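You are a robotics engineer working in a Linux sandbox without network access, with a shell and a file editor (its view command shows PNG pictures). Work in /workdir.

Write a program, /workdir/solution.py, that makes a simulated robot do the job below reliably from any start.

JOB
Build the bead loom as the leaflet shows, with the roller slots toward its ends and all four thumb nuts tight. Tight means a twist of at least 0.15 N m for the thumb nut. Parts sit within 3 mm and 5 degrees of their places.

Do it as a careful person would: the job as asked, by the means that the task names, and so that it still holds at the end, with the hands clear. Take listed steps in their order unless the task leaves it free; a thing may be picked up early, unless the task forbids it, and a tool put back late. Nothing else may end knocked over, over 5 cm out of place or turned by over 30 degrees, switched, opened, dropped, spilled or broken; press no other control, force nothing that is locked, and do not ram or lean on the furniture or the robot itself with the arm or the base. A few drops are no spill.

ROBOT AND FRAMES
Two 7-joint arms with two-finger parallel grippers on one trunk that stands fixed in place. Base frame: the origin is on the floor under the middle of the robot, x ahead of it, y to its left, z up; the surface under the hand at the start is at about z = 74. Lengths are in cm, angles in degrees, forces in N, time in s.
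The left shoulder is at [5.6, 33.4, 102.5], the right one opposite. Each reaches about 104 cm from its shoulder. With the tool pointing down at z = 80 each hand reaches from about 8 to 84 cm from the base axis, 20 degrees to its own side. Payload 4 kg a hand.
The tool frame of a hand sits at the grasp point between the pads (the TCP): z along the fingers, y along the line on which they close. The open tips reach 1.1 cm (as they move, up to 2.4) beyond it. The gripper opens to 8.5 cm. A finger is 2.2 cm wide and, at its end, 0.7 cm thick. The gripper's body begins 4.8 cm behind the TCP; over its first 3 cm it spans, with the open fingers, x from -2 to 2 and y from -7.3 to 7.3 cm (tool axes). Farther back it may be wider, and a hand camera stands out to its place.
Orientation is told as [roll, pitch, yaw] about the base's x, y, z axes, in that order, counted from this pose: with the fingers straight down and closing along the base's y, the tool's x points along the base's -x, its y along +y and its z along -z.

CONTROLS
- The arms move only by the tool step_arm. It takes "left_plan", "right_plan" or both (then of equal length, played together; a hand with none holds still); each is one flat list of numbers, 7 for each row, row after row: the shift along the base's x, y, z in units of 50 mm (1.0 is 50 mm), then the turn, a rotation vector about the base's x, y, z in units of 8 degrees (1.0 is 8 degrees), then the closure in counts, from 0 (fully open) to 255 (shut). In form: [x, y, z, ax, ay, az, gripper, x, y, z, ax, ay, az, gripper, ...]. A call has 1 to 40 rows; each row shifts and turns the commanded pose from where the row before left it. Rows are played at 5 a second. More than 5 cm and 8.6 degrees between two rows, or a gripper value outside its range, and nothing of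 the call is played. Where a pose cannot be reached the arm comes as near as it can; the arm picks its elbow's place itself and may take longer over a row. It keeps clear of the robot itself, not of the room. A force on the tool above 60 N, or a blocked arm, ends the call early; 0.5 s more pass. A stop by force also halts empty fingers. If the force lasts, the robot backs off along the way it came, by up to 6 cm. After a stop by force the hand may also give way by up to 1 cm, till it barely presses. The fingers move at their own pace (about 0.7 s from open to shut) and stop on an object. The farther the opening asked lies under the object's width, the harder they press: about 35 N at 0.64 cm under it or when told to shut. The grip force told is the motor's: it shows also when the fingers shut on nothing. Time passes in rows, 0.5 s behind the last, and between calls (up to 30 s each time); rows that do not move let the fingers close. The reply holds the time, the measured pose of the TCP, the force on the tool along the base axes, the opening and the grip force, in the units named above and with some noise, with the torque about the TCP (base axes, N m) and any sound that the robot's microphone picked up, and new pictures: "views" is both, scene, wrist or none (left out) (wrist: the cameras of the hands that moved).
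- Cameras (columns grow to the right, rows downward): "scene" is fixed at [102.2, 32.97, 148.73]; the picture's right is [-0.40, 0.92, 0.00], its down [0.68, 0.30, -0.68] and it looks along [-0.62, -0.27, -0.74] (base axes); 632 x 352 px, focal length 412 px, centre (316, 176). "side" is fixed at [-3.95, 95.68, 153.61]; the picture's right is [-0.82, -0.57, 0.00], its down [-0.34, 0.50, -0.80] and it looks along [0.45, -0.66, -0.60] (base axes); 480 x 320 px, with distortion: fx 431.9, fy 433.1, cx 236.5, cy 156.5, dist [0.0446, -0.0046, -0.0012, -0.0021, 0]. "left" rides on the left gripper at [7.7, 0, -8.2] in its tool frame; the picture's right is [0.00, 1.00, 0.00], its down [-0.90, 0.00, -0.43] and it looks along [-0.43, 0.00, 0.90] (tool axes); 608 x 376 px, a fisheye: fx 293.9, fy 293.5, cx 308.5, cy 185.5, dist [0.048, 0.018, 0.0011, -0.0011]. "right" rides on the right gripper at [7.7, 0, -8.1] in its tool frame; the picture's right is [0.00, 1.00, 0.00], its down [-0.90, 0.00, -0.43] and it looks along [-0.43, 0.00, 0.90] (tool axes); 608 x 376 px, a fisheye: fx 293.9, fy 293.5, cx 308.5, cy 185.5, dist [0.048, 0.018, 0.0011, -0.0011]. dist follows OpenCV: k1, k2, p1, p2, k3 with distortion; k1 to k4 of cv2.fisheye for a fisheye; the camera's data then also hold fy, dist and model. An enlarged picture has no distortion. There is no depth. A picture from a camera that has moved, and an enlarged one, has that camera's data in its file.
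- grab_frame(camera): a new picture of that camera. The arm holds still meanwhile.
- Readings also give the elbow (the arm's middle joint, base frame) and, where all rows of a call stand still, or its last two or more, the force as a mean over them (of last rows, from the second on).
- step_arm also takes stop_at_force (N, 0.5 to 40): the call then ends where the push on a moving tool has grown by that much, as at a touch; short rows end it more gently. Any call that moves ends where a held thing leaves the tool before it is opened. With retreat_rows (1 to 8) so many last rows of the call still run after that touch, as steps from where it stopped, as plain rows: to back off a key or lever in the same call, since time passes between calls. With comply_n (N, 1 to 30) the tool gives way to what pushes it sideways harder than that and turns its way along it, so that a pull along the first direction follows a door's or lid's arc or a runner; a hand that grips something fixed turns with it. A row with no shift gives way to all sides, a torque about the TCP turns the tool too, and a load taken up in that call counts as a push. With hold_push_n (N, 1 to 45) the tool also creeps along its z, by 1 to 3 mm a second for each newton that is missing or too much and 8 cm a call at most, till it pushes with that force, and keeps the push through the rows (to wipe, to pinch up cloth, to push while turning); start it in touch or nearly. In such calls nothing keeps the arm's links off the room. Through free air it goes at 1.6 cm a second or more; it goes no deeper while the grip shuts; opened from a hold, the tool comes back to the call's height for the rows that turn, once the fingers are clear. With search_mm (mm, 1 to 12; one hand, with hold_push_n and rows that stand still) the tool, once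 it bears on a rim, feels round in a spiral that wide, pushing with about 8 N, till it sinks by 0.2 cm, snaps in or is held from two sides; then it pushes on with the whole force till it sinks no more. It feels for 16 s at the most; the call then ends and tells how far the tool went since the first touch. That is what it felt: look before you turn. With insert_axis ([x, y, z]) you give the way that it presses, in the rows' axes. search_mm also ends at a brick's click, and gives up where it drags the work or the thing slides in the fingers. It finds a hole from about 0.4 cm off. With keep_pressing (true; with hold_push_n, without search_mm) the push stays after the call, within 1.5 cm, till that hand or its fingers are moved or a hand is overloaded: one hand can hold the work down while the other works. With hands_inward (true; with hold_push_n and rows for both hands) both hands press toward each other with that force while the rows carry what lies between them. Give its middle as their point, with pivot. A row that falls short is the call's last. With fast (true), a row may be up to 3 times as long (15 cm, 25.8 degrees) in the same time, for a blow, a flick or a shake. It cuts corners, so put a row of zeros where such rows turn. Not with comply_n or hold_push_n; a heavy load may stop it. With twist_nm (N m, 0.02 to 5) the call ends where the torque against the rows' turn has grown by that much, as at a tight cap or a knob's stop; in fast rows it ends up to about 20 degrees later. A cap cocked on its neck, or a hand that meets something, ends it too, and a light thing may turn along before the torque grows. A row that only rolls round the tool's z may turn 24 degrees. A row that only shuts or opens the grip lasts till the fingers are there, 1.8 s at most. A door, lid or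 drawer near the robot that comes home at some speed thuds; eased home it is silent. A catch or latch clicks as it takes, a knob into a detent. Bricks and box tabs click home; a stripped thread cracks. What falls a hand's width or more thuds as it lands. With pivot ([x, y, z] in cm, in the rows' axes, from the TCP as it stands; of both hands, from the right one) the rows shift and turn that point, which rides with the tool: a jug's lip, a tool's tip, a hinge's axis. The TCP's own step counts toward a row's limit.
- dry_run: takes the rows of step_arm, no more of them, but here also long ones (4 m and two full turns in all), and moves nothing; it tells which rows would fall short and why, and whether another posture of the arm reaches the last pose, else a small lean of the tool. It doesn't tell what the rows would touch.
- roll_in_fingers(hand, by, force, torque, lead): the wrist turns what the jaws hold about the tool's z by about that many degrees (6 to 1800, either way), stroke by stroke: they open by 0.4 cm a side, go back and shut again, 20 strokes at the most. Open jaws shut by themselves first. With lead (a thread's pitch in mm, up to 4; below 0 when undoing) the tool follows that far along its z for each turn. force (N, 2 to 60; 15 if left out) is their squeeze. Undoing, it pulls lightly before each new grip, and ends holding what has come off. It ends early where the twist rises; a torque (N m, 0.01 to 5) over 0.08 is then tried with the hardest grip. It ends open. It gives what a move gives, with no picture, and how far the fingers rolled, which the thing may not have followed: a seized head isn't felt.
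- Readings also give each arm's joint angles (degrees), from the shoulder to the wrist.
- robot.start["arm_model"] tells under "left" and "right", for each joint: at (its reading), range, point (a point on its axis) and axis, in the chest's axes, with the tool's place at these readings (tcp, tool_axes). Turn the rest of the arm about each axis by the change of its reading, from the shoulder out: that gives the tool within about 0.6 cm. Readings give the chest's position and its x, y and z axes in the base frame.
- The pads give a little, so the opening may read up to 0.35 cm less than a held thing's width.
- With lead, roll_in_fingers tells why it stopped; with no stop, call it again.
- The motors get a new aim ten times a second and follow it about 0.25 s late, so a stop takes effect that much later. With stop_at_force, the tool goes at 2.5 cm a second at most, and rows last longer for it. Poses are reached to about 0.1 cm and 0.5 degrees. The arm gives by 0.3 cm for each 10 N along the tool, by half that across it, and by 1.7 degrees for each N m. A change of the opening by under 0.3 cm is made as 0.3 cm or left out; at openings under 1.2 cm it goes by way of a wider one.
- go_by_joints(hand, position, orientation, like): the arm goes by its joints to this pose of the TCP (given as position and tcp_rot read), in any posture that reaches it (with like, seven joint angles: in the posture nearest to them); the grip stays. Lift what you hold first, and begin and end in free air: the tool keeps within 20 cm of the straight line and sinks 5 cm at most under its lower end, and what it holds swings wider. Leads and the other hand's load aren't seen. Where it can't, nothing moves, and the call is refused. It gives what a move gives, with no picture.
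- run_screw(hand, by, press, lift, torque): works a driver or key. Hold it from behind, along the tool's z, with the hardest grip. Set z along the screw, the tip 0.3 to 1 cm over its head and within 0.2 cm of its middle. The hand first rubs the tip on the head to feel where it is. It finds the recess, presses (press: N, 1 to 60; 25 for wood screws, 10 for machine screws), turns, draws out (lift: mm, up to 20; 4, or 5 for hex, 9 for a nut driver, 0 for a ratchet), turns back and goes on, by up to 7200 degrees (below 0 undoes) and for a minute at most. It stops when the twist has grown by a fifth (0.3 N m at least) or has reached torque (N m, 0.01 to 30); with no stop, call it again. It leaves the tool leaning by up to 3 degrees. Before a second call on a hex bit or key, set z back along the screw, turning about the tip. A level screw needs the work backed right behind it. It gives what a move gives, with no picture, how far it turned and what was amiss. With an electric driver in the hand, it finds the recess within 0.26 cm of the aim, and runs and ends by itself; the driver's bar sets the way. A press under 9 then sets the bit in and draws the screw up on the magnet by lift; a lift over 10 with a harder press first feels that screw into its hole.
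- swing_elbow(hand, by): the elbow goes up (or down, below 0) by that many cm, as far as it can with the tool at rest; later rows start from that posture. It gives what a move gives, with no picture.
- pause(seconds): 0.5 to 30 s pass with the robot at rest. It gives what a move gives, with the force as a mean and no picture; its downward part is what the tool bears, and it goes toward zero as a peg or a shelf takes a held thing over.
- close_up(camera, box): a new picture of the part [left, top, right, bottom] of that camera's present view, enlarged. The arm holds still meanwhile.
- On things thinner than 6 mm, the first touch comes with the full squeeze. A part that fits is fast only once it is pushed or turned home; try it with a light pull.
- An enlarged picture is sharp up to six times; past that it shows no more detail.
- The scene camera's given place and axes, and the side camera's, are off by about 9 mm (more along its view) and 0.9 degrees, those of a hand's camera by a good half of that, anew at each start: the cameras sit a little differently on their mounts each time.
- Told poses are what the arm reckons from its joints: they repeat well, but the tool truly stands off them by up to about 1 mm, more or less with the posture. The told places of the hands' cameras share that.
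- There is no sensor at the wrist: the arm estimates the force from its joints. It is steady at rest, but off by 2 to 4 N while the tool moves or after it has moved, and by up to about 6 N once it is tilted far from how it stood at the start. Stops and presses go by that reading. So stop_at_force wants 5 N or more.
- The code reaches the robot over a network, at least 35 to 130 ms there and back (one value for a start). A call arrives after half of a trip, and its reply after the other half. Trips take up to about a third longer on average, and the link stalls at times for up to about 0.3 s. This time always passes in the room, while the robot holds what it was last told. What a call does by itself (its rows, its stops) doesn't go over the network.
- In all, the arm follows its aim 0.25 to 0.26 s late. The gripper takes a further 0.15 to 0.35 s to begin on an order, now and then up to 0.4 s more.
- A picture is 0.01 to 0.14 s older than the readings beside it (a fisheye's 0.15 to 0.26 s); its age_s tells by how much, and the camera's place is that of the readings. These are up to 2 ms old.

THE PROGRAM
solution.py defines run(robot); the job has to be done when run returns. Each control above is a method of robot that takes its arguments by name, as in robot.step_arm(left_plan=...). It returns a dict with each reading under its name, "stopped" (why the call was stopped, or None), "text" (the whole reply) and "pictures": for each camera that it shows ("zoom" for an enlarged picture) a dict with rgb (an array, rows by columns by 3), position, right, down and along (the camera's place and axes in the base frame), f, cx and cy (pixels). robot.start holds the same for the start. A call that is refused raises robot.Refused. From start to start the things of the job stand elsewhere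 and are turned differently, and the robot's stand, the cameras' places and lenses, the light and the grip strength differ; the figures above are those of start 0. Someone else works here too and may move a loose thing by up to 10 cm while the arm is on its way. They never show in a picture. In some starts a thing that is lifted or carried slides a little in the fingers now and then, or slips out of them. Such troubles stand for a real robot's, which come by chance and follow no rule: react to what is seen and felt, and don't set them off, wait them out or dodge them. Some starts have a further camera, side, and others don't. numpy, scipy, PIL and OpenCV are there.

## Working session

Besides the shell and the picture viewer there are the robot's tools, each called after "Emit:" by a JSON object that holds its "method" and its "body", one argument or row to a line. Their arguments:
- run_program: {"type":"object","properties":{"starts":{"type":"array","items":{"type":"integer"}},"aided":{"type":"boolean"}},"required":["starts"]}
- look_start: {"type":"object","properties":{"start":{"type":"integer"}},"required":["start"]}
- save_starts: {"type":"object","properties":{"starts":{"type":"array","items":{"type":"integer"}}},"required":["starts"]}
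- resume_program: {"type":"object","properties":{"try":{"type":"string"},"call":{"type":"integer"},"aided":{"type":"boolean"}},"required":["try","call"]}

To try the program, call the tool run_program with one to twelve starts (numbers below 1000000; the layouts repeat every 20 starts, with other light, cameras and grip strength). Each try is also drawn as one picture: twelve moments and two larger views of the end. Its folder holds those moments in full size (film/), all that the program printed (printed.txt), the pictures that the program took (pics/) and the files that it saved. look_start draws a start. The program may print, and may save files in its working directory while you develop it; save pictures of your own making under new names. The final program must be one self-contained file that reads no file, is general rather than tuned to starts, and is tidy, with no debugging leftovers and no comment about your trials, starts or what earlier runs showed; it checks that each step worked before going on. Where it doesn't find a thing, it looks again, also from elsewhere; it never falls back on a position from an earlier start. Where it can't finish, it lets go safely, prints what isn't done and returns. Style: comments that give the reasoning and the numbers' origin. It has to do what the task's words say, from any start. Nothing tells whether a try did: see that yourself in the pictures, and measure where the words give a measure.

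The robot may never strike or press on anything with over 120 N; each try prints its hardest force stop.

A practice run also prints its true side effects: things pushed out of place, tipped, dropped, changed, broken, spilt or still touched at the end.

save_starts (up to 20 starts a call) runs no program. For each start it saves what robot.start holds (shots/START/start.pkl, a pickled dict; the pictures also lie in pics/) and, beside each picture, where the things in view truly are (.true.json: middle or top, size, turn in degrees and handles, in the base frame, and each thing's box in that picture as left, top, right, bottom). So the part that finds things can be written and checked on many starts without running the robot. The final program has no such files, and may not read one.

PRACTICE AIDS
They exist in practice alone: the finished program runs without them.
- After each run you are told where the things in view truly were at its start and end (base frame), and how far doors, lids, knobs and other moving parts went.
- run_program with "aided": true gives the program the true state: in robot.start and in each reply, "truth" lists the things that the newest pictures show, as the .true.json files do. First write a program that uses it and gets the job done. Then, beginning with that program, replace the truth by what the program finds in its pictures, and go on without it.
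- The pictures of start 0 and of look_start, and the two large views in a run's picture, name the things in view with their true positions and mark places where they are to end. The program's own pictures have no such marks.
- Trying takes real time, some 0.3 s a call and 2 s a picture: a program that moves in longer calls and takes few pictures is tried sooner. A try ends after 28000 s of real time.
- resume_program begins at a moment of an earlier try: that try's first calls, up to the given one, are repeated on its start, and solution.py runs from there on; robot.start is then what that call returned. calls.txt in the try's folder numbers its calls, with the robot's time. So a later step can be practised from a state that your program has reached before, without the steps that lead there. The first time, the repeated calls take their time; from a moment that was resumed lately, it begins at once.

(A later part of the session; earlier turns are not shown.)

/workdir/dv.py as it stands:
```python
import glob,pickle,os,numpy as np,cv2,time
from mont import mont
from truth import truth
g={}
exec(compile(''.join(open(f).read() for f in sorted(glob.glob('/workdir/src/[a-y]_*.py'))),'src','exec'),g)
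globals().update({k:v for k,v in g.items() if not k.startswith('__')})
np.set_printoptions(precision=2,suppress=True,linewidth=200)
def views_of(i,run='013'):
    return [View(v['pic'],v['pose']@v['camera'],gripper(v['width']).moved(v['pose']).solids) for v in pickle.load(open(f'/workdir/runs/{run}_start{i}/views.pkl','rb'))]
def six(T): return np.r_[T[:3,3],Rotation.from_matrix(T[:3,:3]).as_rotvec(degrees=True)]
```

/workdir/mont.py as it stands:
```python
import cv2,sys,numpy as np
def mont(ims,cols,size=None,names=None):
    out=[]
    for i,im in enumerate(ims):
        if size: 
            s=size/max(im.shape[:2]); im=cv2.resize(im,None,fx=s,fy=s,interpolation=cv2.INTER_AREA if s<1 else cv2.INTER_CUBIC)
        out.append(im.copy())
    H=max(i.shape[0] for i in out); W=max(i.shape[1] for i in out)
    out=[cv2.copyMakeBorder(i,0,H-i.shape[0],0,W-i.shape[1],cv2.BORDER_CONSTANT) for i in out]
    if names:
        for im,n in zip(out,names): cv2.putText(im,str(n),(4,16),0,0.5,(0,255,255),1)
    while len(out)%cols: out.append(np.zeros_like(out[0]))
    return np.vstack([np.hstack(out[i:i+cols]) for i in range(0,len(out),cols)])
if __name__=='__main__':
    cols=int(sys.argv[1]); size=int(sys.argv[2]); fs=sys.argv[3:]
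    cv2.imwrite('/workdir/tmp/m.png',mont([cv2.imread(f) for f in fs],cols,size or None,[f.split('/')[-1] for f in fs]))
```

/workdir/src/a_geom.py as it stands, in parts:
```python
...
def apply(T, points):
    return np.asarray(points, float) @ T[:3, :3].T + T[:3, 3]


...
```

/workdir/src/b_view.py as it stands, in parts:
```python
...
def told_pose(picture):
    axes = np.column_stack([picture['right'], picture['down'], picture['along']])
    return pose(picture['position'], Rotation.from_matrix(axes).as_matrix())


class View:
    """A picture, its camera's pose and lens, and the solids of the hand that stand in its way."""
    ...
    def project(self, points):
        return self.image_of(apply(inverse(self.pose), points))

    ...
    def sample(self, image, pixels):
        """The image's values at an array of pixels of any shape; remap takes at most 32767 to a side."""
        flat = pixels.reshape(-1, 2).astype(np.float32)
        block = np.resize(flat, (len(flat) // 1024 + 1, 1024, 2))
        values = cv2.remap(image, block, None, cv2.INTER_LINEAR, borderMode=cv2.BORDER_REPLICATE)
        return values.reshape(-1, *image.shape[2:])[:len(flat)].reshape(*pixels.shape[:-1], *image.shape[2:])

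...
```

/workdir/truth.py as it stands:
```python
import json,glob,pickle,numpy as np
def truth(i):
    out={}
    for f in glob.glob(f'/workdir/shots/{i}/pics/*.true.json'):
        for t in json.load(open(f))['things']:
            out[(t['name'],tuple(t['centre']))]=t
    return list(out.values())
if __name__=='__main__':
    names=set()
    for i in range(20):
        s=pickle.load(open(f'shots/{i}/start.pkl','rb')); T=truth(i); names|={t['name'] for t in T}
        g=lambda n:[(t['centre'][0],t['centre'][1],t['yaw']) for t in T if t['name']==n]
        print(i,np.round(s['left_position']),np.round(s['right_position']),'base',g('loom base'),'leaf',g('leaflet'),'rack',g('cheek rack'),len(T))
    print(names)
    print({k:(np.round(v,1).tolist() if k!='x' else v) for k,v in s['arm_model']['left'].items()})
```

Emit:
{"method": "run_program", "body": {
  "starts": [11],
  "aided": true
}}

```text
start 11: the program ran to its end; ended at 13 s after 5 calls; force stops 0; side effects: none; picture: runs/014_start11/film.png
truly, at the start (base frame, cm): loom base middle [58.3, -1.0, 75.0], turned 92.0 degrees; loom cheek middle [52.8, 20.5, 79.0], turned -87.0 degrees; loom cheek middle [58.4, 20.8, 79.0], turned -87.0 degrees; loom cheek middle [64.0, 21.0, 79.0], turned -87.0 degrees; loom cheek middle [69.6, 21.3, 79.0], turned -87.0 degrees; warp roller middle [54.6, -20.9, 75.2], turned 78.0 degrees; warp comb middle [39.4, -45.1, 74.9], turned 92.0 degrees; warp roller middle [39.9, -28.3, 75.2], turned 73.0 degrees; warp comb middle [43.2, -37.6, 74.9], turned 88.0 degrees; thumb nut middle [44.2, -10.9, 75.0], turned 50.0 degrees; thumb nut middle [37.6, 0.5, 75.0], turned 87.0 degrees; thumb nut middle [39.0, -20.8, 75.0], turned 133.0 degrees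; thumb nut middle [43.2, 7.8, 75.0], turned -121.0 degrees; roller rest middle [57.0, -31.5, 74.5], turned -90.0 degrees; cheek rack middle [61.2, 20.9, 74.8], turned -87.0 degrees
truly, at the end (base frame, cm): loom base middle [58.3, -1.0, 75.0], turned 92.0 degrees; loom cheek middle [52.8, 20.5, 79.0], turned -87.0 degrees; loom cheek middle [58.4, 20.8, 79.0], turned -87.0 degrees; loom cheek middle [64.0, 21.0, 79.0], turned -87.0 degrees; loom cheek middle [69.6, 21.3, 79.0], turned -87.0 degrees; warp roller middle [54.6, -20.9, 75.2], turned 78.0 degrees; warp comb middle [39.4, -45.1, 74.9], turned 92.0 degrees; warp roller middle [39.9, -28.3, 75.2], turned 73.0 degrees; warp comb middle [43.2, -37.6, 74.9], turned 88.0 degrees; thumb nut middle [44.2, -10.9, 75.0], turned 50.0 degrees; thumb nut middle [37.6, 0.5, 75.0], turned 87.0 degrees; thumb nut middle [39.0, -20.8, 75.0], turned 133.0 degrees; thumb nut middle [43.2, 7.8, 75.0], turned -121.0 degrees; roller rest middle [57.0, -31.5, 74.5], turned -90.0 degrees; cheek rack middle [61.2, 20.9, 74.8], turned -87.0 degrees; leaflet middle [77.6, -6.6, 87.3], turned -90.0 degrees
```

```bash
cd /workdir && cat runs/014_start11/log.txt; cat > m9.py <<'E'
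from dv import *
ims=[]
for k,d in enumerate(pickle.load(open('runs/014_start11/views.pkl','rb'))):
    v=View(d['pic'],told_pose(d['pic'])); a,z=np.meshgrid(np.arange(-12,12,.03),np.arange(-21,4,.03))
    P=np.dstack([a,0*a,z] if k==0 else [0*a,a,z])
    im=v.sample(v.rgb[:,:,::-1],v.project(apply(d['pose'],P))); im=np.clip(255*(im/255.)**.6,0,255).astype(np.uint8)
    for t in range(-12,12,2): cv2.line(im,(int((t+12)/.03),0),(int((t+12)/.03),900),(0,0,255) if t==0 else (0,200,200),1)
    for t in range(-20,4,2): cv2.line(im,(0,int((t+21)/.03)),(900,int((t+21)/.03)),(0,0,255) if t==0 else (0,200,200),1)
    ims.append(im)
cv2.imwrite('tmp/m.png',mont(ims,2))
E
python m9.py
```

```text
(0.10099504938361616, 0.21922845100958746) 32.88822188613737
(0.07211102550927825, 0.2413638680942529) 32.88822188613737
```

View /workdir/tmp/m.png

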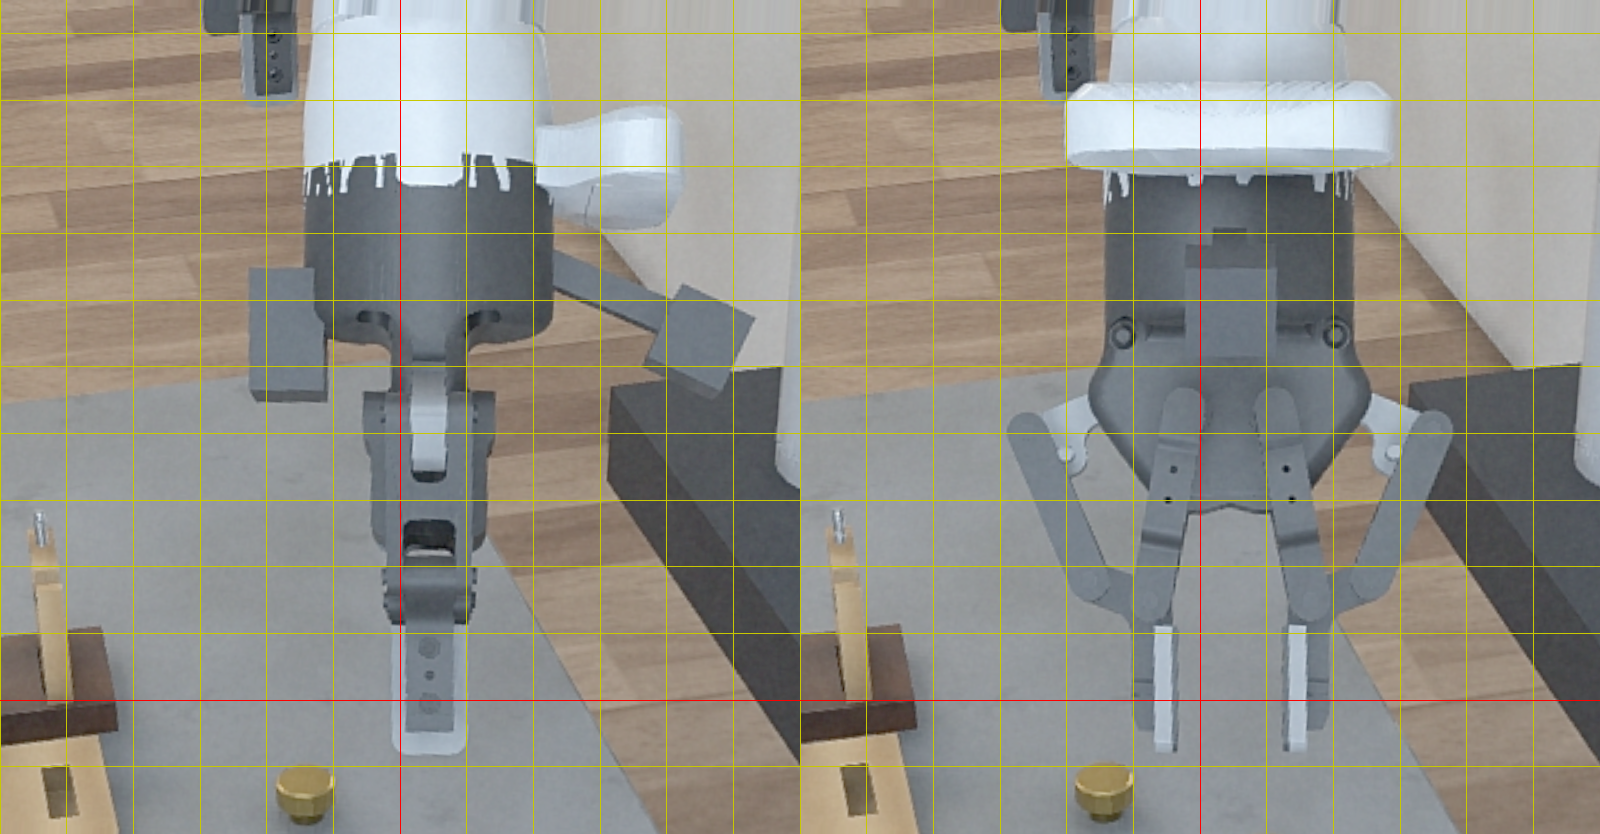

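```bash
cd /workdir && ls -la . src exp && wc -l src/*.py exp/*.py && cat build.sh && cat src/a_geom.py
```

```text
.:
total 152
drwxr-xr-x  9 agent agent  4096 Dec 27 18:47 .
drwxr-xr-x 22 root  root   4096 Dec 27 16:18 ..
-rwxr-xr-x  1 agent agent   120 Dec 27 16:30 build.sh
-rw-r--r--  1 agent agent   867 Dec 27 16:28 dev.py
-rw-r--r--  1 agent agent   619 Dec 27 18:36 dv.py
drwxr-xr-x  2 agent agent  4096 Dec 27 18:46 exp
-rw-r--r--  1 agent agent  2586 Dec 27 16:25 explib.py
-rw-r--r--  1 agent agent  2008 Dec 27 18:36 m7.py
-rw-r--r--  1 agent agent   575 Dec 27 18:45 m8.py
-rw-r--r--  1 agent agent   668 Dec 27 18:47 m9.py
-rw-r--r--  1 agent agent  2778 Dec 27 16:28 meas1.py
-rw-r--r--  1 agent agent  1503 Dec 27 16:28 meas2.py
-rw-r--r--  1 agent agent  1771 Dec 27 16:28 meas3.py
-rw-r--r--  1 agent agent  1102 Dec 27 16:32 meas4.py
-rw-r--r--  1 agent agent  1020 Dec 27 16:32 meas5.py
-rw-r--r--  1 agent agent  2130 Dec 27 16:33 meas6.py
-rw-r--r--  1 agent agent   901 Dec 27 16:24 mont.py
drwxr-xr-x  2 agent agent  4096 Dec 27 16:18 pics
drwxr-xr-x 26 agent agent  4096 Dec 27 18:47 runs
-rw-r--r--  1 agent agent   499 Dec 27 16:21 sheet.py
drwxr-xr-x 22 agent agent  4096 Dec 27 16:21 shots
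-rw-r--r--  1 agent agent 45370 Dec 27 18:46 solution.py
drwxr-xr-x  2 agent agent  4096 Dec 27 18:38 src
drwxr-xr-x  3 agent agent  4096 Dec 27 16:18 start0
-rw-r--r--  1 agent agent  1074 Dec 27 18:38 td.py
drwxr-xr-x  2 agent agent  4096 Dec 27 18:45 tmp
-rw-r--r--  1 agent agent   770 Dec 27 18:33 truth.py

exp:
total 52
drwxr-xr-x 2 agent agent 4096 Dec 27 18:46 .
drwxr-xr-x 9 agent agent 4096 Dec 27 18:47 ..
-rw-r--r-- 1 agent agent 1621 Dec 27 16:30 cal.py
-rw-r--r-- 1 agent agent 1016 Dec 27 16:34 dbg.py
-rw-r--r-- 1 agent agent  727 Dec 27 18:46 h1.py
-rw-r--r-- 1 agent agent 1344 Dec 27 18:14 n1.py
-rw-r--r-- 1 agent agent 1423 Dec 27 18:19 n2.py
-rw-r--r-- 1 agent agent 1452 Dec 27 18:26 n3.py
-rw-r--r-- 1 agent agent  654 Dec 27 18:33 s1.py
-rw-r--r-- 1 agent agent 4361 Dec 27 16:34 t1.py
-rw-r--r-- 1 agent agent 6634 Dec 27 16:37 t2.py

src:
total 60
drwxr-xr-x 2 agent agent 4096 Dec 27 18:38 .
drwxr-xr-x 9 agent agent 4096 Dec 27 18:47 ..
-rw-r--r-- 1 agent agent 6981 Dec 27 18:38 a_geom.py
-rw-r--r-- 1 agent agent 7049 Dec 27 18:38 b_view.py
-rw-r--r-- 1 agent agent 6216 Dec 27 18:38 c_fit.py
-rw-r--r-- 1 agent agent 7469 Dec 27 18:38 d_parts.py
-rw-r--r-- 1 agent agent 8230 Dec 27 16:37 e_hand.py
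-rw-r--r-- 1 agent agent 7682 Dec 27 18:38 f_search.py
  196 src/a_geom.py
  130 src/b_view.py
  114 src/c_fit.py
  143 src/d_parts.py
  168 src/e_hand.py
  155 src/f_search.py
   29 exp/cal.py
   17 exp/dbg.py
   12 exp/h1.py
   30 exp/n1.py
   27 exp/n2.py
   29 exp/n3.py
   15 exp/s1.py
   68 exp/t1.py
   96 exp/t2.py
 1229 total
#!/bin/bash
# usage: build.sh main.py  -> solution.py = library + main
cd /workdir; cat src/[a-y]_*.py $1 > solution.py
from functools import cached_property, lru_cache
from itertools import permutations, product

import cv2
import numpy as np
from scipy.spatial.transform import Rotation

UP = np.array([0.0, 0.0, 1.0])


# ---------------------------------------------------------------------------
# Poses: 4 x 4 matrices, lengths in cm, angles in degrees
# ---------------------------------------------------------------------------

def pose(position=(0, 0, 0), axes=None):
    T = np.eye(4)
    T[:3, 3] = position
    if axes is not None:
        T[:3, :3] = axes
    return T


def turn(x=0.0, y=0.0, z=0.0):
    """The pose that only turns, by this rotation vector."""
    return pose(axes=cv2.Rodrigues(np.radians([float(x), float(y), float(z)]))[0])


def shift(x=0.0, y=0.0, z=0.0):
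    return pose((x, y, z))


def nudge(six):
    """A small motion: three shifts, then a rotation vector."""
    return shift(*six[:3]) @ turn(*six[3:6])


def inverse(T):
    return np.linalg.inv(T)


def rigid(T):
    """The pose with its axes squared up again, so that rounding errors don't pile up along a chain of fits."""
    return pose(T[:3, 3], Rotation.from_matrix(T[:3, :3]).as_matrix())


def apply(T, points):
    return np.asarray(points, float) @ T[:3, :3].T + T[:3, 3]


def turn_between(A, B):
    """The rotation vector, in base axes, that takes A's axes to B's."""
    return Rotation.from_matrix(B[:3, :3] @ A[:3, :3].T).as_rotvec(degrees=True)


def gap(A, B):
    """How far two poses lie apart: (cm, degrees)."""
    return norm(A[:3, 3] - B[:3, 3]), norm(turn_between(A, B))


def norm(v):
    return float(np.linalg.norm(v))


def unit(v):
    return v / np.maximum(np.linalg.norm(v, axis=-1, keepdims=True), 1e-12)


def bearing(v):
    return float(np.degrees(np.arctan2(v[1], v[0])))


def wrap(angle):
    return (angle + 180.0) % 360.0 - 180.0


def lean(T):
    """The angle between a pose's z and the vertical."""
    return float(np.degrees(np.arccos(np.clip(T[2, 2], -1, 1))))


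# ---------------------------------------------------------------------------
# Shapes: the edges that a camera can see, and convex solids that hide them
# ---------------------------------------------------------------------------

class Shape:
    """edges: rows of (end, end, normal, normal, (sharp, 0, 0)); solids: arrays of planes (n, d), inside n.p <= d."""

    def __init__(self, edges=(), solids=(), corners=()):
        self.edges = np.array(edges, float).reshape(-1, 5, 3)
        self.solids = list(solids)
        self.corners = np.array(corners, float).reshape(-1, 3)

    def __add__(self, other):
        return Shape(np.vstack([self.edges, other.edges]), self.solids + other.solids,
                     np.vstack([self.corners, other.corners]))

    def moved(self, T):
        edges = self.edges.copy()
        edges[:, :2] = apply(T, edges[:, :2])
        edges[:, 2:4] = edges[:, 2:4] @ T[:3, :3].T
        solids = []
        for planes in self.solids:
            n = planes[:, :3] @ T[:3, :3].T
            solids.append(np.c_[n, planes[:, 3] + n @ T[:3, 3]])
        return Shape(edges, solids, apply(T, self.corners))

    def only_edges(self):
        return Shape(self.edges)

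    def only_solids(self):
        return Shape((), self.solids, self.corners)


def loft(rings, smooth=False):
    """A body through outlines of equally many corners, each counter-clockwise about the way they are stacked.

    Its solid is right only if it is convex. Smooth sides show just where they form the silhouette.
    """
    rings = np.array(rings, float)
    axis = unit(rings[-1].mean(0) - rings[0].mean(0))
    ahead = np.roll(rings, -1, 1)
    sides = unit(np.cross(ahead[:-1] - rings[:-1], rings[1:] - rings[:-1]))
    caps = np.broadcast_to(axis, rings[0].shape)
    faces = [-caps, *sides, caps]
    edges = []
    for k in range(len(rings)):
        for i in range(rings.shape[1]):
            edges.append([rings[k, i], ahead[k, i], faces[k][i], faces[k + 1][i], (1, 0, 0)])
            if k < len(sides):
                edges.append([rings[k, i], rings[k + 1, i], sides[k, i - 1], sides[k, i], (not smooth, 0, 0)])
    normals = np.vstack([sides.reshape(-1, 3), -axis, axis])
    through = np.vstack([rings[:-1].reshape(-1, 3), rings[0, 0], rings[-1, 0]])
    return Shape(edges, [np.c_[normals, (normals * through).sum(1)]], rings.reshape(-1, 3))


def box(x, y, z):
    """A block over three (from, to) spans."""
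    return loft([oblong(x, y, h) for h in z])


def lathe(profile, sides=32):
    """A round or many-sided body about z, from (radius, height) pairs."""
    a = np.arange(sides) * 2 * np.pi / sides
    return loft([np.c_[r * np.cos(a), r * np.sin(a), np.full(sides, h)] for r, h in profile], smooth=True)


def plate(outline, thickness):
    """A plate about y = 0 from a counter-clockwise outline in (x, z)."""
    return loft([[(x, y, z) for x, z in outline] for y in (thickness / 2, -thickness / 2)])


def rim(points, normal=UP):
    """The edge of a hole in a face, or of a picture on it."""
    points = np.array(points, float)
    return Shape([[a, b, normal, normal, (1, 0, 0)] for a, b in zip(points, np.roll(points, -1, 0))])


def oblong(x, y, z):
    return [(x[0], y[0], z), (x[1], y[0], z), (x[1], y[1], z), (x[0], y[1], z)]


def circle(x, y, z, radius, sides=20):
    a = np.arange(sides) * 2 * np.pi / sides
    return np.c_[x + radius * np.cos(a), y + radius * np.sin(a), np.full(sides, z)]


def hidden(eye, points, solids, slack=0.06):
    """Which points have a solid between them and the eye. The slack keeps a point from hiding behind its own face."""
    if not len(solids) or not len(points):
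        return np.zeros(len(points), bool)
    ray = points - eye
    end = 1 - slack / np.linalg.norm(ray, axis=1)
    planes, firsts = np.vstack(solids), np.cumsum([0] + [len(s) for s in solids[:-1]])
    rate = ray @ planes[:, :3].T
    rate[np.abs(rate) < 1e-9] = 1e-9
    t = (planes[:, 3] - 0.004 - planes[:, :3] @ eye) / rate
    enter = np.maximum.reduceat(np.where(rate < 0, t, 0), firsts, axis=1)
    leave = np.minimum.reduceat(np.where(rate > 0, t, 1), firsts, axis=1)
    return ((enter < leave) & (enter < end[:, None]) & (leave > 0)).any(1)


def edge_points(shape, eye, spacing, others=()):
    """Points along the shape's edges that the eye sees, and the edges' directions there."""
    a, b, n1, n2, flags = shape.edges.transpose(1, 0, 2)
    sight = unit(eye - (a + b) / 2)
    f1, f2 = (n1 * sight).sum(1), (n2 * sight).sum(1)
    shown = np.where(flags[:, 0] > 0, np.maximum(f1, f2) > 0.02, f1 * f2 < 0)
    a, b = a[shown], b[shown]
    length = np.linalg.norm(b - a, axis=1)
    marks = np.arange(spacing / 2, length.sum(), spacing)
    ends = np.cumsum(length)
    which = np.searchsorted(ends, marks)
    along = (b - a)[which] / length[which, None]
    points = b[which] - along * (ends[which] - marks)[:, None]
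    seen = ~hidden(eye, points, [*shape.solids, *others])
    return points[seen], along[seen]
```

```bash
cd /workdir && cat src/b_view.py src/c_fit.py
```

```text
# ---------------------------------------------------------------------------
# Pictures, and fitting shapes to their edges
# ---------------------------------------------------------------------------

def told_pose(picture):
    axes = np.column_stack([picture['right'], picture['down'], picture['along']])
    return pose(picture['position'], Rotation.from_matrix(axes).as_matrix())


class View:
    """A picture, its camera's pose and lens, and the solids of the hand that stand in its way."""

    def __init__(self, picture, camera, blockers=()):
        self.rgb = np.ascontiguousarray(picture['rgb'])
        self.height, self.width = self.rgb.shape[:2]
        self.pose = camera
        self.focal = np.array([picture['f'], picture.get('fy', picture['f'])], float)
        self.fisheye = picture['dist'] if picture.get('model') == 'fisheye' else None
        self.centre = np.array([picture['cx'], picture['cy']], float) - 0.5   # told from the first pixel's corner
        self.blockers = list(blockers)
        # Edges are sought in the square root of the brightness, so that those in shade count too.
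        self.tones = cv2.GaussianBlur(16 * np.sqrt(self.rgb.astype(np.float32) + 4), (0, 0), 0.7)
        self.tensors = {}

    @property
    def eye(self):
        return self.pose[:3, 3]

    def image_of(self, local):
        """Pixels of points given in the camera's own axes."""
        if self.fisheye is None:
            return self.centre + self.focal * local[..., :2] / np.maximum(local[..., 2:], 1e-3)
        radius = np.maximum(np.linalg.norm(local[..., :2], axis=-1, keepdims=True), 1e-9)
        angle = np.arctan2(radius, local[..., 2:])
        bent = angle * (1 + np.polyval([*self.fisheye[3::-1], 0], angle ** 2))
        return self.centre + self.focal * local[..., :2] * bent / radius

    def project(self, points):
        return self.image_of(apply(inverse(self.pose), points))

    def inside(self, pixels, margin=0):
        return ((pixels[..., 0] >= margin) & (pixels[..., 0] <= self.width - 1 - margin)
                & (pixels[..., 1] >= margin) & (pixels[..., 1] <= self.height - 1 - margin))

    def sees(self, points, others=()):
        return self.inside(self.project(points), 2) & ~hidden(self.eye, points, [*self.blockers, *others])

    def sample(self, image, pixels):
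        """The image's values at an array of pixels of any shape; remap takes at most 32767 to a side."""
        flat = pixels.reshape(-1, 2).astype(np.float32)
        block = np.resize(flat, (len(flat) // 1024 + 1, 1024, 2))
        values = cv2.remap(image, block, None, cv2.INTER_LINEAR, borderMode=cv2.BORDER_REPLICATE)
        return values.reshape(-1, *image.shape[2:])[:len(flat)].reshape(*pixels.shape[:-1], *image.shape[2:])

    @cached_property
    def tints(self):
        """Masks of the kit's colours. They are told against the table's grey, which takes out the colour cast.

        The limits are logarithms of red over green and of green over blue, set wide round what each material shows.
        """
        r, g, b = np.log(cv2.GaussianBlur(self.rgb.astype(np.float32), (0, 0), 1) + 4).transpose(2, 0, 1)
        red, yellow = r - g, g - b
        grey = (np.abs(red) < 0.15) & (np.abs(yellow) < 0.15) & (g > np.log(70))
        if grey.any():
            red, yellow, g = (a - np.median(a[grey]) for a in (red, yellow, g))
        bright = np.exp(g)
        masks = {'grey': (np.abs(red) < 0.1) & (np.abs(yellow) < 0.11) & (bright > 0.4),
                 'teal': red < -0.2,
                 'brass': (yellow > 0.3) | (yellow > 0.08) & (bright > 1.4),    # a glint is nearly white
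                 'light wood': (red > 0.06) & (yellow > 0.13) & (bright > 0.35),
                 'dark wood': (red > 0.08) & (yellow < 0.33) & (bright < 0.95)}
        return {name: mask.astype(np.float32) for name, mask in masks.items()}

    def shows(self, colour, points):
        return self.sample(self.tints[colour], self.project(points)) > 0.4

    def steps(self, pixels, normals, reach):
        """How steeply the colour changes across each edge point, at whole pixels from -reach to reach."""
        offsets = np.arange(-reach - 1, reach + 2)
        line = pixels[:, None] + offsets[None, :, None] * normals[:, None]
        beside = normals[:, None, ::-1] * [1.5, -1.5]
        profile = sum(self.sample(self.tones, line + k * beside) for k in (-1, 0, 1)) / 3
        return np.linalg.norm(profile[:, 2:] - profile[:, :-2], axis=2) / 2

    def edge_tensor(self, blur):
        """For each pixel the products (xx, yy, xy) of the edge's unit normal, times how clear the edge is."""
        blur = max(round(2 * blur) / 2, 0.5)
        if blur not in self.tensors:
            gx, gy = (cv2.Sobel(self.tones, cv2.CV_32F, i, 1 - i, scale=1 / 8) for i in (1, 0))
            tensor = np.dstack([(gx * gx).sum(2), (gy * gy).sum(2), (gx * gy).sum(2)])
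            tensor /= tensor[..., :1] + tensor[..., 1:2] + (CLEAR_EDGE * 0.7) ** 2
            self.tensors[blur] = cv2.GaussianBlur(tensor, (0, 0), blur)
        return self.tensors[blur]


class Outline:
    """The visible edge points of one shape in one view."""

    def __init__(self, view, shape, T, others=(), pixels_apart=5.0):
        back = inverse(T)
        self.view = view
        self.scale = view.focal[0] / norm(view.eye - T[:3, 3])   # pixels per cm
        solids = Shape((), [*view.blockers, *others]).moved(back).solids
        points, along = edge_points(shape, apply(back, view.eye), pixels_apart / self.scale, solids)
        pixels = view.project(apply(T, points))
        tangent = view.project(apply(T, points + 0.01 * along)) - pixels
        # An edge that points at the camera has no direction in the picture.
        keep = view.inside(pixels, 3) & (np.linalg.norm(tangent, axis=1) > 0.003 * self.scale)
        self.points, self.pixels = points[keep], pixels[keep]
        self.normals = unit(tangent[keep])[:, ::-1] * [1, -1]

    def match(self, reach):
        """For each point the likeliest edge within reach: its offset in pixels, and a weight (0 for none)."""
        if not len(self.points):
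            return np.zeros(0), np.zeros(0)
        steep = self.view.steps(self.pixels, self.normals, reach + 1)
        before, middle, after = steep[:, :-2], steep[:, 1:-1], steep[:, 2:]
        offsets = np.arange(-reach, reach + 1)
        worth = np.where((middle >= before) & (middle > after) & (middle > FAINTEST_EDGE), middle, 0)
        worth = np.sqrt(np.minimum(worth, 4 * CLEAR_EDGE)) * np.exp(-(offsets / (0.9 * reach)) ** 2)
        rows, best = np.arange(len(worth)), worth.argmax(1)
        b, m, a = before[rows, best], middle[rows, best], after[rows, best]
        between = np.clip((a - b) / np.maximum(2 * (2 * m - a - b), 1e-6), -0.5, 0.5)
        return offsets[best] + between, np.where(worth[rows, best] > 0, np.minimum(m / CLEAR_EDGE, 1), 0)


FAINTEST_EDGE = 1.5    # tone steps per pixel: the grain of a plain face stays below this
CLEAR_EDGE = 6.0       # from here on an edge has full weight


def adjust(terms, spread, reach, rounds=5):
    """Finds the numbers x (zero at first, each about as uncertain as its spread) that lay shapes on their edges.

    A term is (view, shape, others, place); place(x) gives the camera's and the shape's pose. Edges are sought
    within reach (cm) at first and ever nearer then. Returns x, the edges' share that was found, and the outlines.
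    """
    spread = np.asarray(spread, float)
    x = np.zeros(len(spread))
    for level in range(rounds + 1):
        outlines, offsets, weights, widths, slopes = [], [], [], [], []
        for view, shape, others, place in terms:
            view.pose, T = place(x)
            outline = Outline(view, shape, T, others)
            first = max(reach * outline.scale, 2.0)
            width = int(round(first * (2.0 / first) ** min(level / (rounds - 1), 1)))
            offset, weight = outline.match(width)
            slope = np.zeros((len(offset), len(x)))
            for i, step in enumerate(1e-3 * np.eye(len(x))):
                camera, moved = place(x + step)
                pixels = view.image_of(apply(inverse(camera) @ moved, outline.points))
                slope[:, i] = ((pixels - outline.pixels) * outline.normals).sum(1) / 1e-3
            outlines.append(outline)
            offsets.append(offset), weights.append(weight), slopes.append(slope)
            widths.append(np.full(len(offset), width))
        offset, weight, width, slope = map(np.concatenate, (offsets, weights, widths, slopes))
        if len(offset) < 12:
            return x, 0.0, outlines
        if level == rounds:
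            return x, float(np.mean(np.minimum(2 * weight, 1) * (np.abs(offset) < 1.25))), outlines
        step = np.zeros(len(x))
        for tolerance in (1.0, 0.6, 0.4, 0.3, 0.3):
            # Points far off the fit belong to other edges and lose their say. Neighbouring points share
            # their errors, so each counts as if it were good to just 1.5 pixels.
            say = weight / (1 + ((slope @ step - offset) / (tolerance * width + 0.3)) ** 2) ** 2 / 1.5 ** 2
            step = np.linalg.solve(slope.T @ (slope * say[:, None]) + np.diag(spread ** -2.0),
                                   slope.T @ (say * offset) - x / spread ** 2)
        x = x + step


class Match:
    """A shape's pose as fitted, the share of its edges that was found there, and on how many points that rests."""

    def __init__(self, T, share, outlines):
        self.pose, self.share, self.outlines = rigid(T), share, outlines
        self.count = sum(len(o.points) for o in outlines)
        # Chance alone finds up to half of any outline, so only what lies beyond that speaks for the shape.
        self.evidence = self.count * (share - 0.5)


def refine(views, shape, guess, spread, reach, others=(), frame=None):
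    """Fits a pose near the guess. The spread (3 shifts, 3 turns) is told in frame; if left out, level at the guess."""
    frame = pose(guess[:3, 3]) if frame is None else frame
    rest = inverse(frame) @ guess
    terms = [(v, shape, others, lambda x, camera=v.pose: (camera, frame @ nudge(x) @ rest)) for v in views]
    x, share, outlines = adjust(terms, spread, reach)
    return Match(frame @ nudge(x) @ rest, share, outlines)


def support(view, shape, guess, moves, blur, others=()):
    """How well a picture's edges back each of many moved copies of the guess: the mean, and over how many points.

    moves is a stack of poses that act in the base frame; blur (cm) is about half the step between them.
    """
    outline = Outline(view, shape, guess, others)
    every = max(1, len(outline.points) // 80)
    points, normals = apply(guess, outline.points[::every]), outline.normals[::every]
    if len(points) < 6:
        return np.zeros(len(moves)), 0
    local = inverse(view.pose) @ moves
    pixels = view.image_of(points @ local[:, :3, :3].transpose(0, 2, 1) + local[:, None, :3, 3])
    tensor = view.sample(view.edge_tensor(blur * outline.scale), pixels)
    across = (tensor * np.c_[normals ** 2, 2 * normals.prod(1)]).sum(2)
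    along = tensor[..., 0] + tensor[..., 1] - across
    return ((across - 0.5 * along) * view.inside(pixels)).mean(1), len(outline.points)


def sweep(views, shape, guess, moves, blur, others=(), best=3):
    """Of many moved copies of the guess, the few distinct ones that the pictures back best."""
    backing = sum(np.multiply(*support(view, shape, guess, moves, blur, others)) for view in views)
    probes = apply(guess, shape.corners[:: max(1, len(shape.corners) // 8)])
    chosen = []
    for i in np.argsort(-backing)[:300]:
        if all(np.abs(apply(moves[i], probes) - apply(moves[j], probes)).max() > 5 * blur for j in chosen):
            chosen.append(i)
            if len(chosen) == best:
                break
    return [moves[i] @ guess for i in chosen]


def grid(frame, spans, steps):
    """Moves over +-spans (3 shifts, 3 turns) in the given frame, as poses that act in the base frame."""
    ranges = [np.arange(-np.ceil(s / d), np.ceil(s / d) + 1) * d for s, d in zip(spans, steps)]
    six = np.stack(np.meshgrid(*ranges, indexing='ij'), -1).reshape(-1, 6)
    moves = np.tile(np.eye(4), (len(six), 1, 1))
    moves[:, :3, :3] = Rotation.from_rotvec(six[:, 3:], degrees=True).as_matrix()
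    moves[:, :3, 3] = six[:, :3]
    return frame @ moves @ inverse(frame)


def locate(views, shape, guess, spans, spread, others=(), frame=None):
    """Searches +-spans round the guess (3 shifts, 3 turns, in frame) and fits the shape where it matches best."""
    frame = pose(guess[:3, 3]) if frame is None else frame
    radius = np.linalg.norm(apply(inverse(frame) @ guess, shape.corners), axis=1).max()
    step = 0.1
    while True:
        steps = np.array([step] * 3 + [np.degrees(1.5 * step / radius)] * 3)
        if np.prod(2 * np.ceil(np.asarray(spans) / steps) + 1) < 6000:
            break
        step *= 1.15
    starts = sweep(views, shape, guess, grid(frame, spans, steps), step / 2, others)
    fits = [refine(views, shape, T, spread, max(1.5 * step, 0.2), others, T @ inverse(guess) @ frame) for T in starts]
    return max(fits, key=lambda match: match.share * min(1.0, match.count / max(fits[0].count, 1)) ** 0.5)
```

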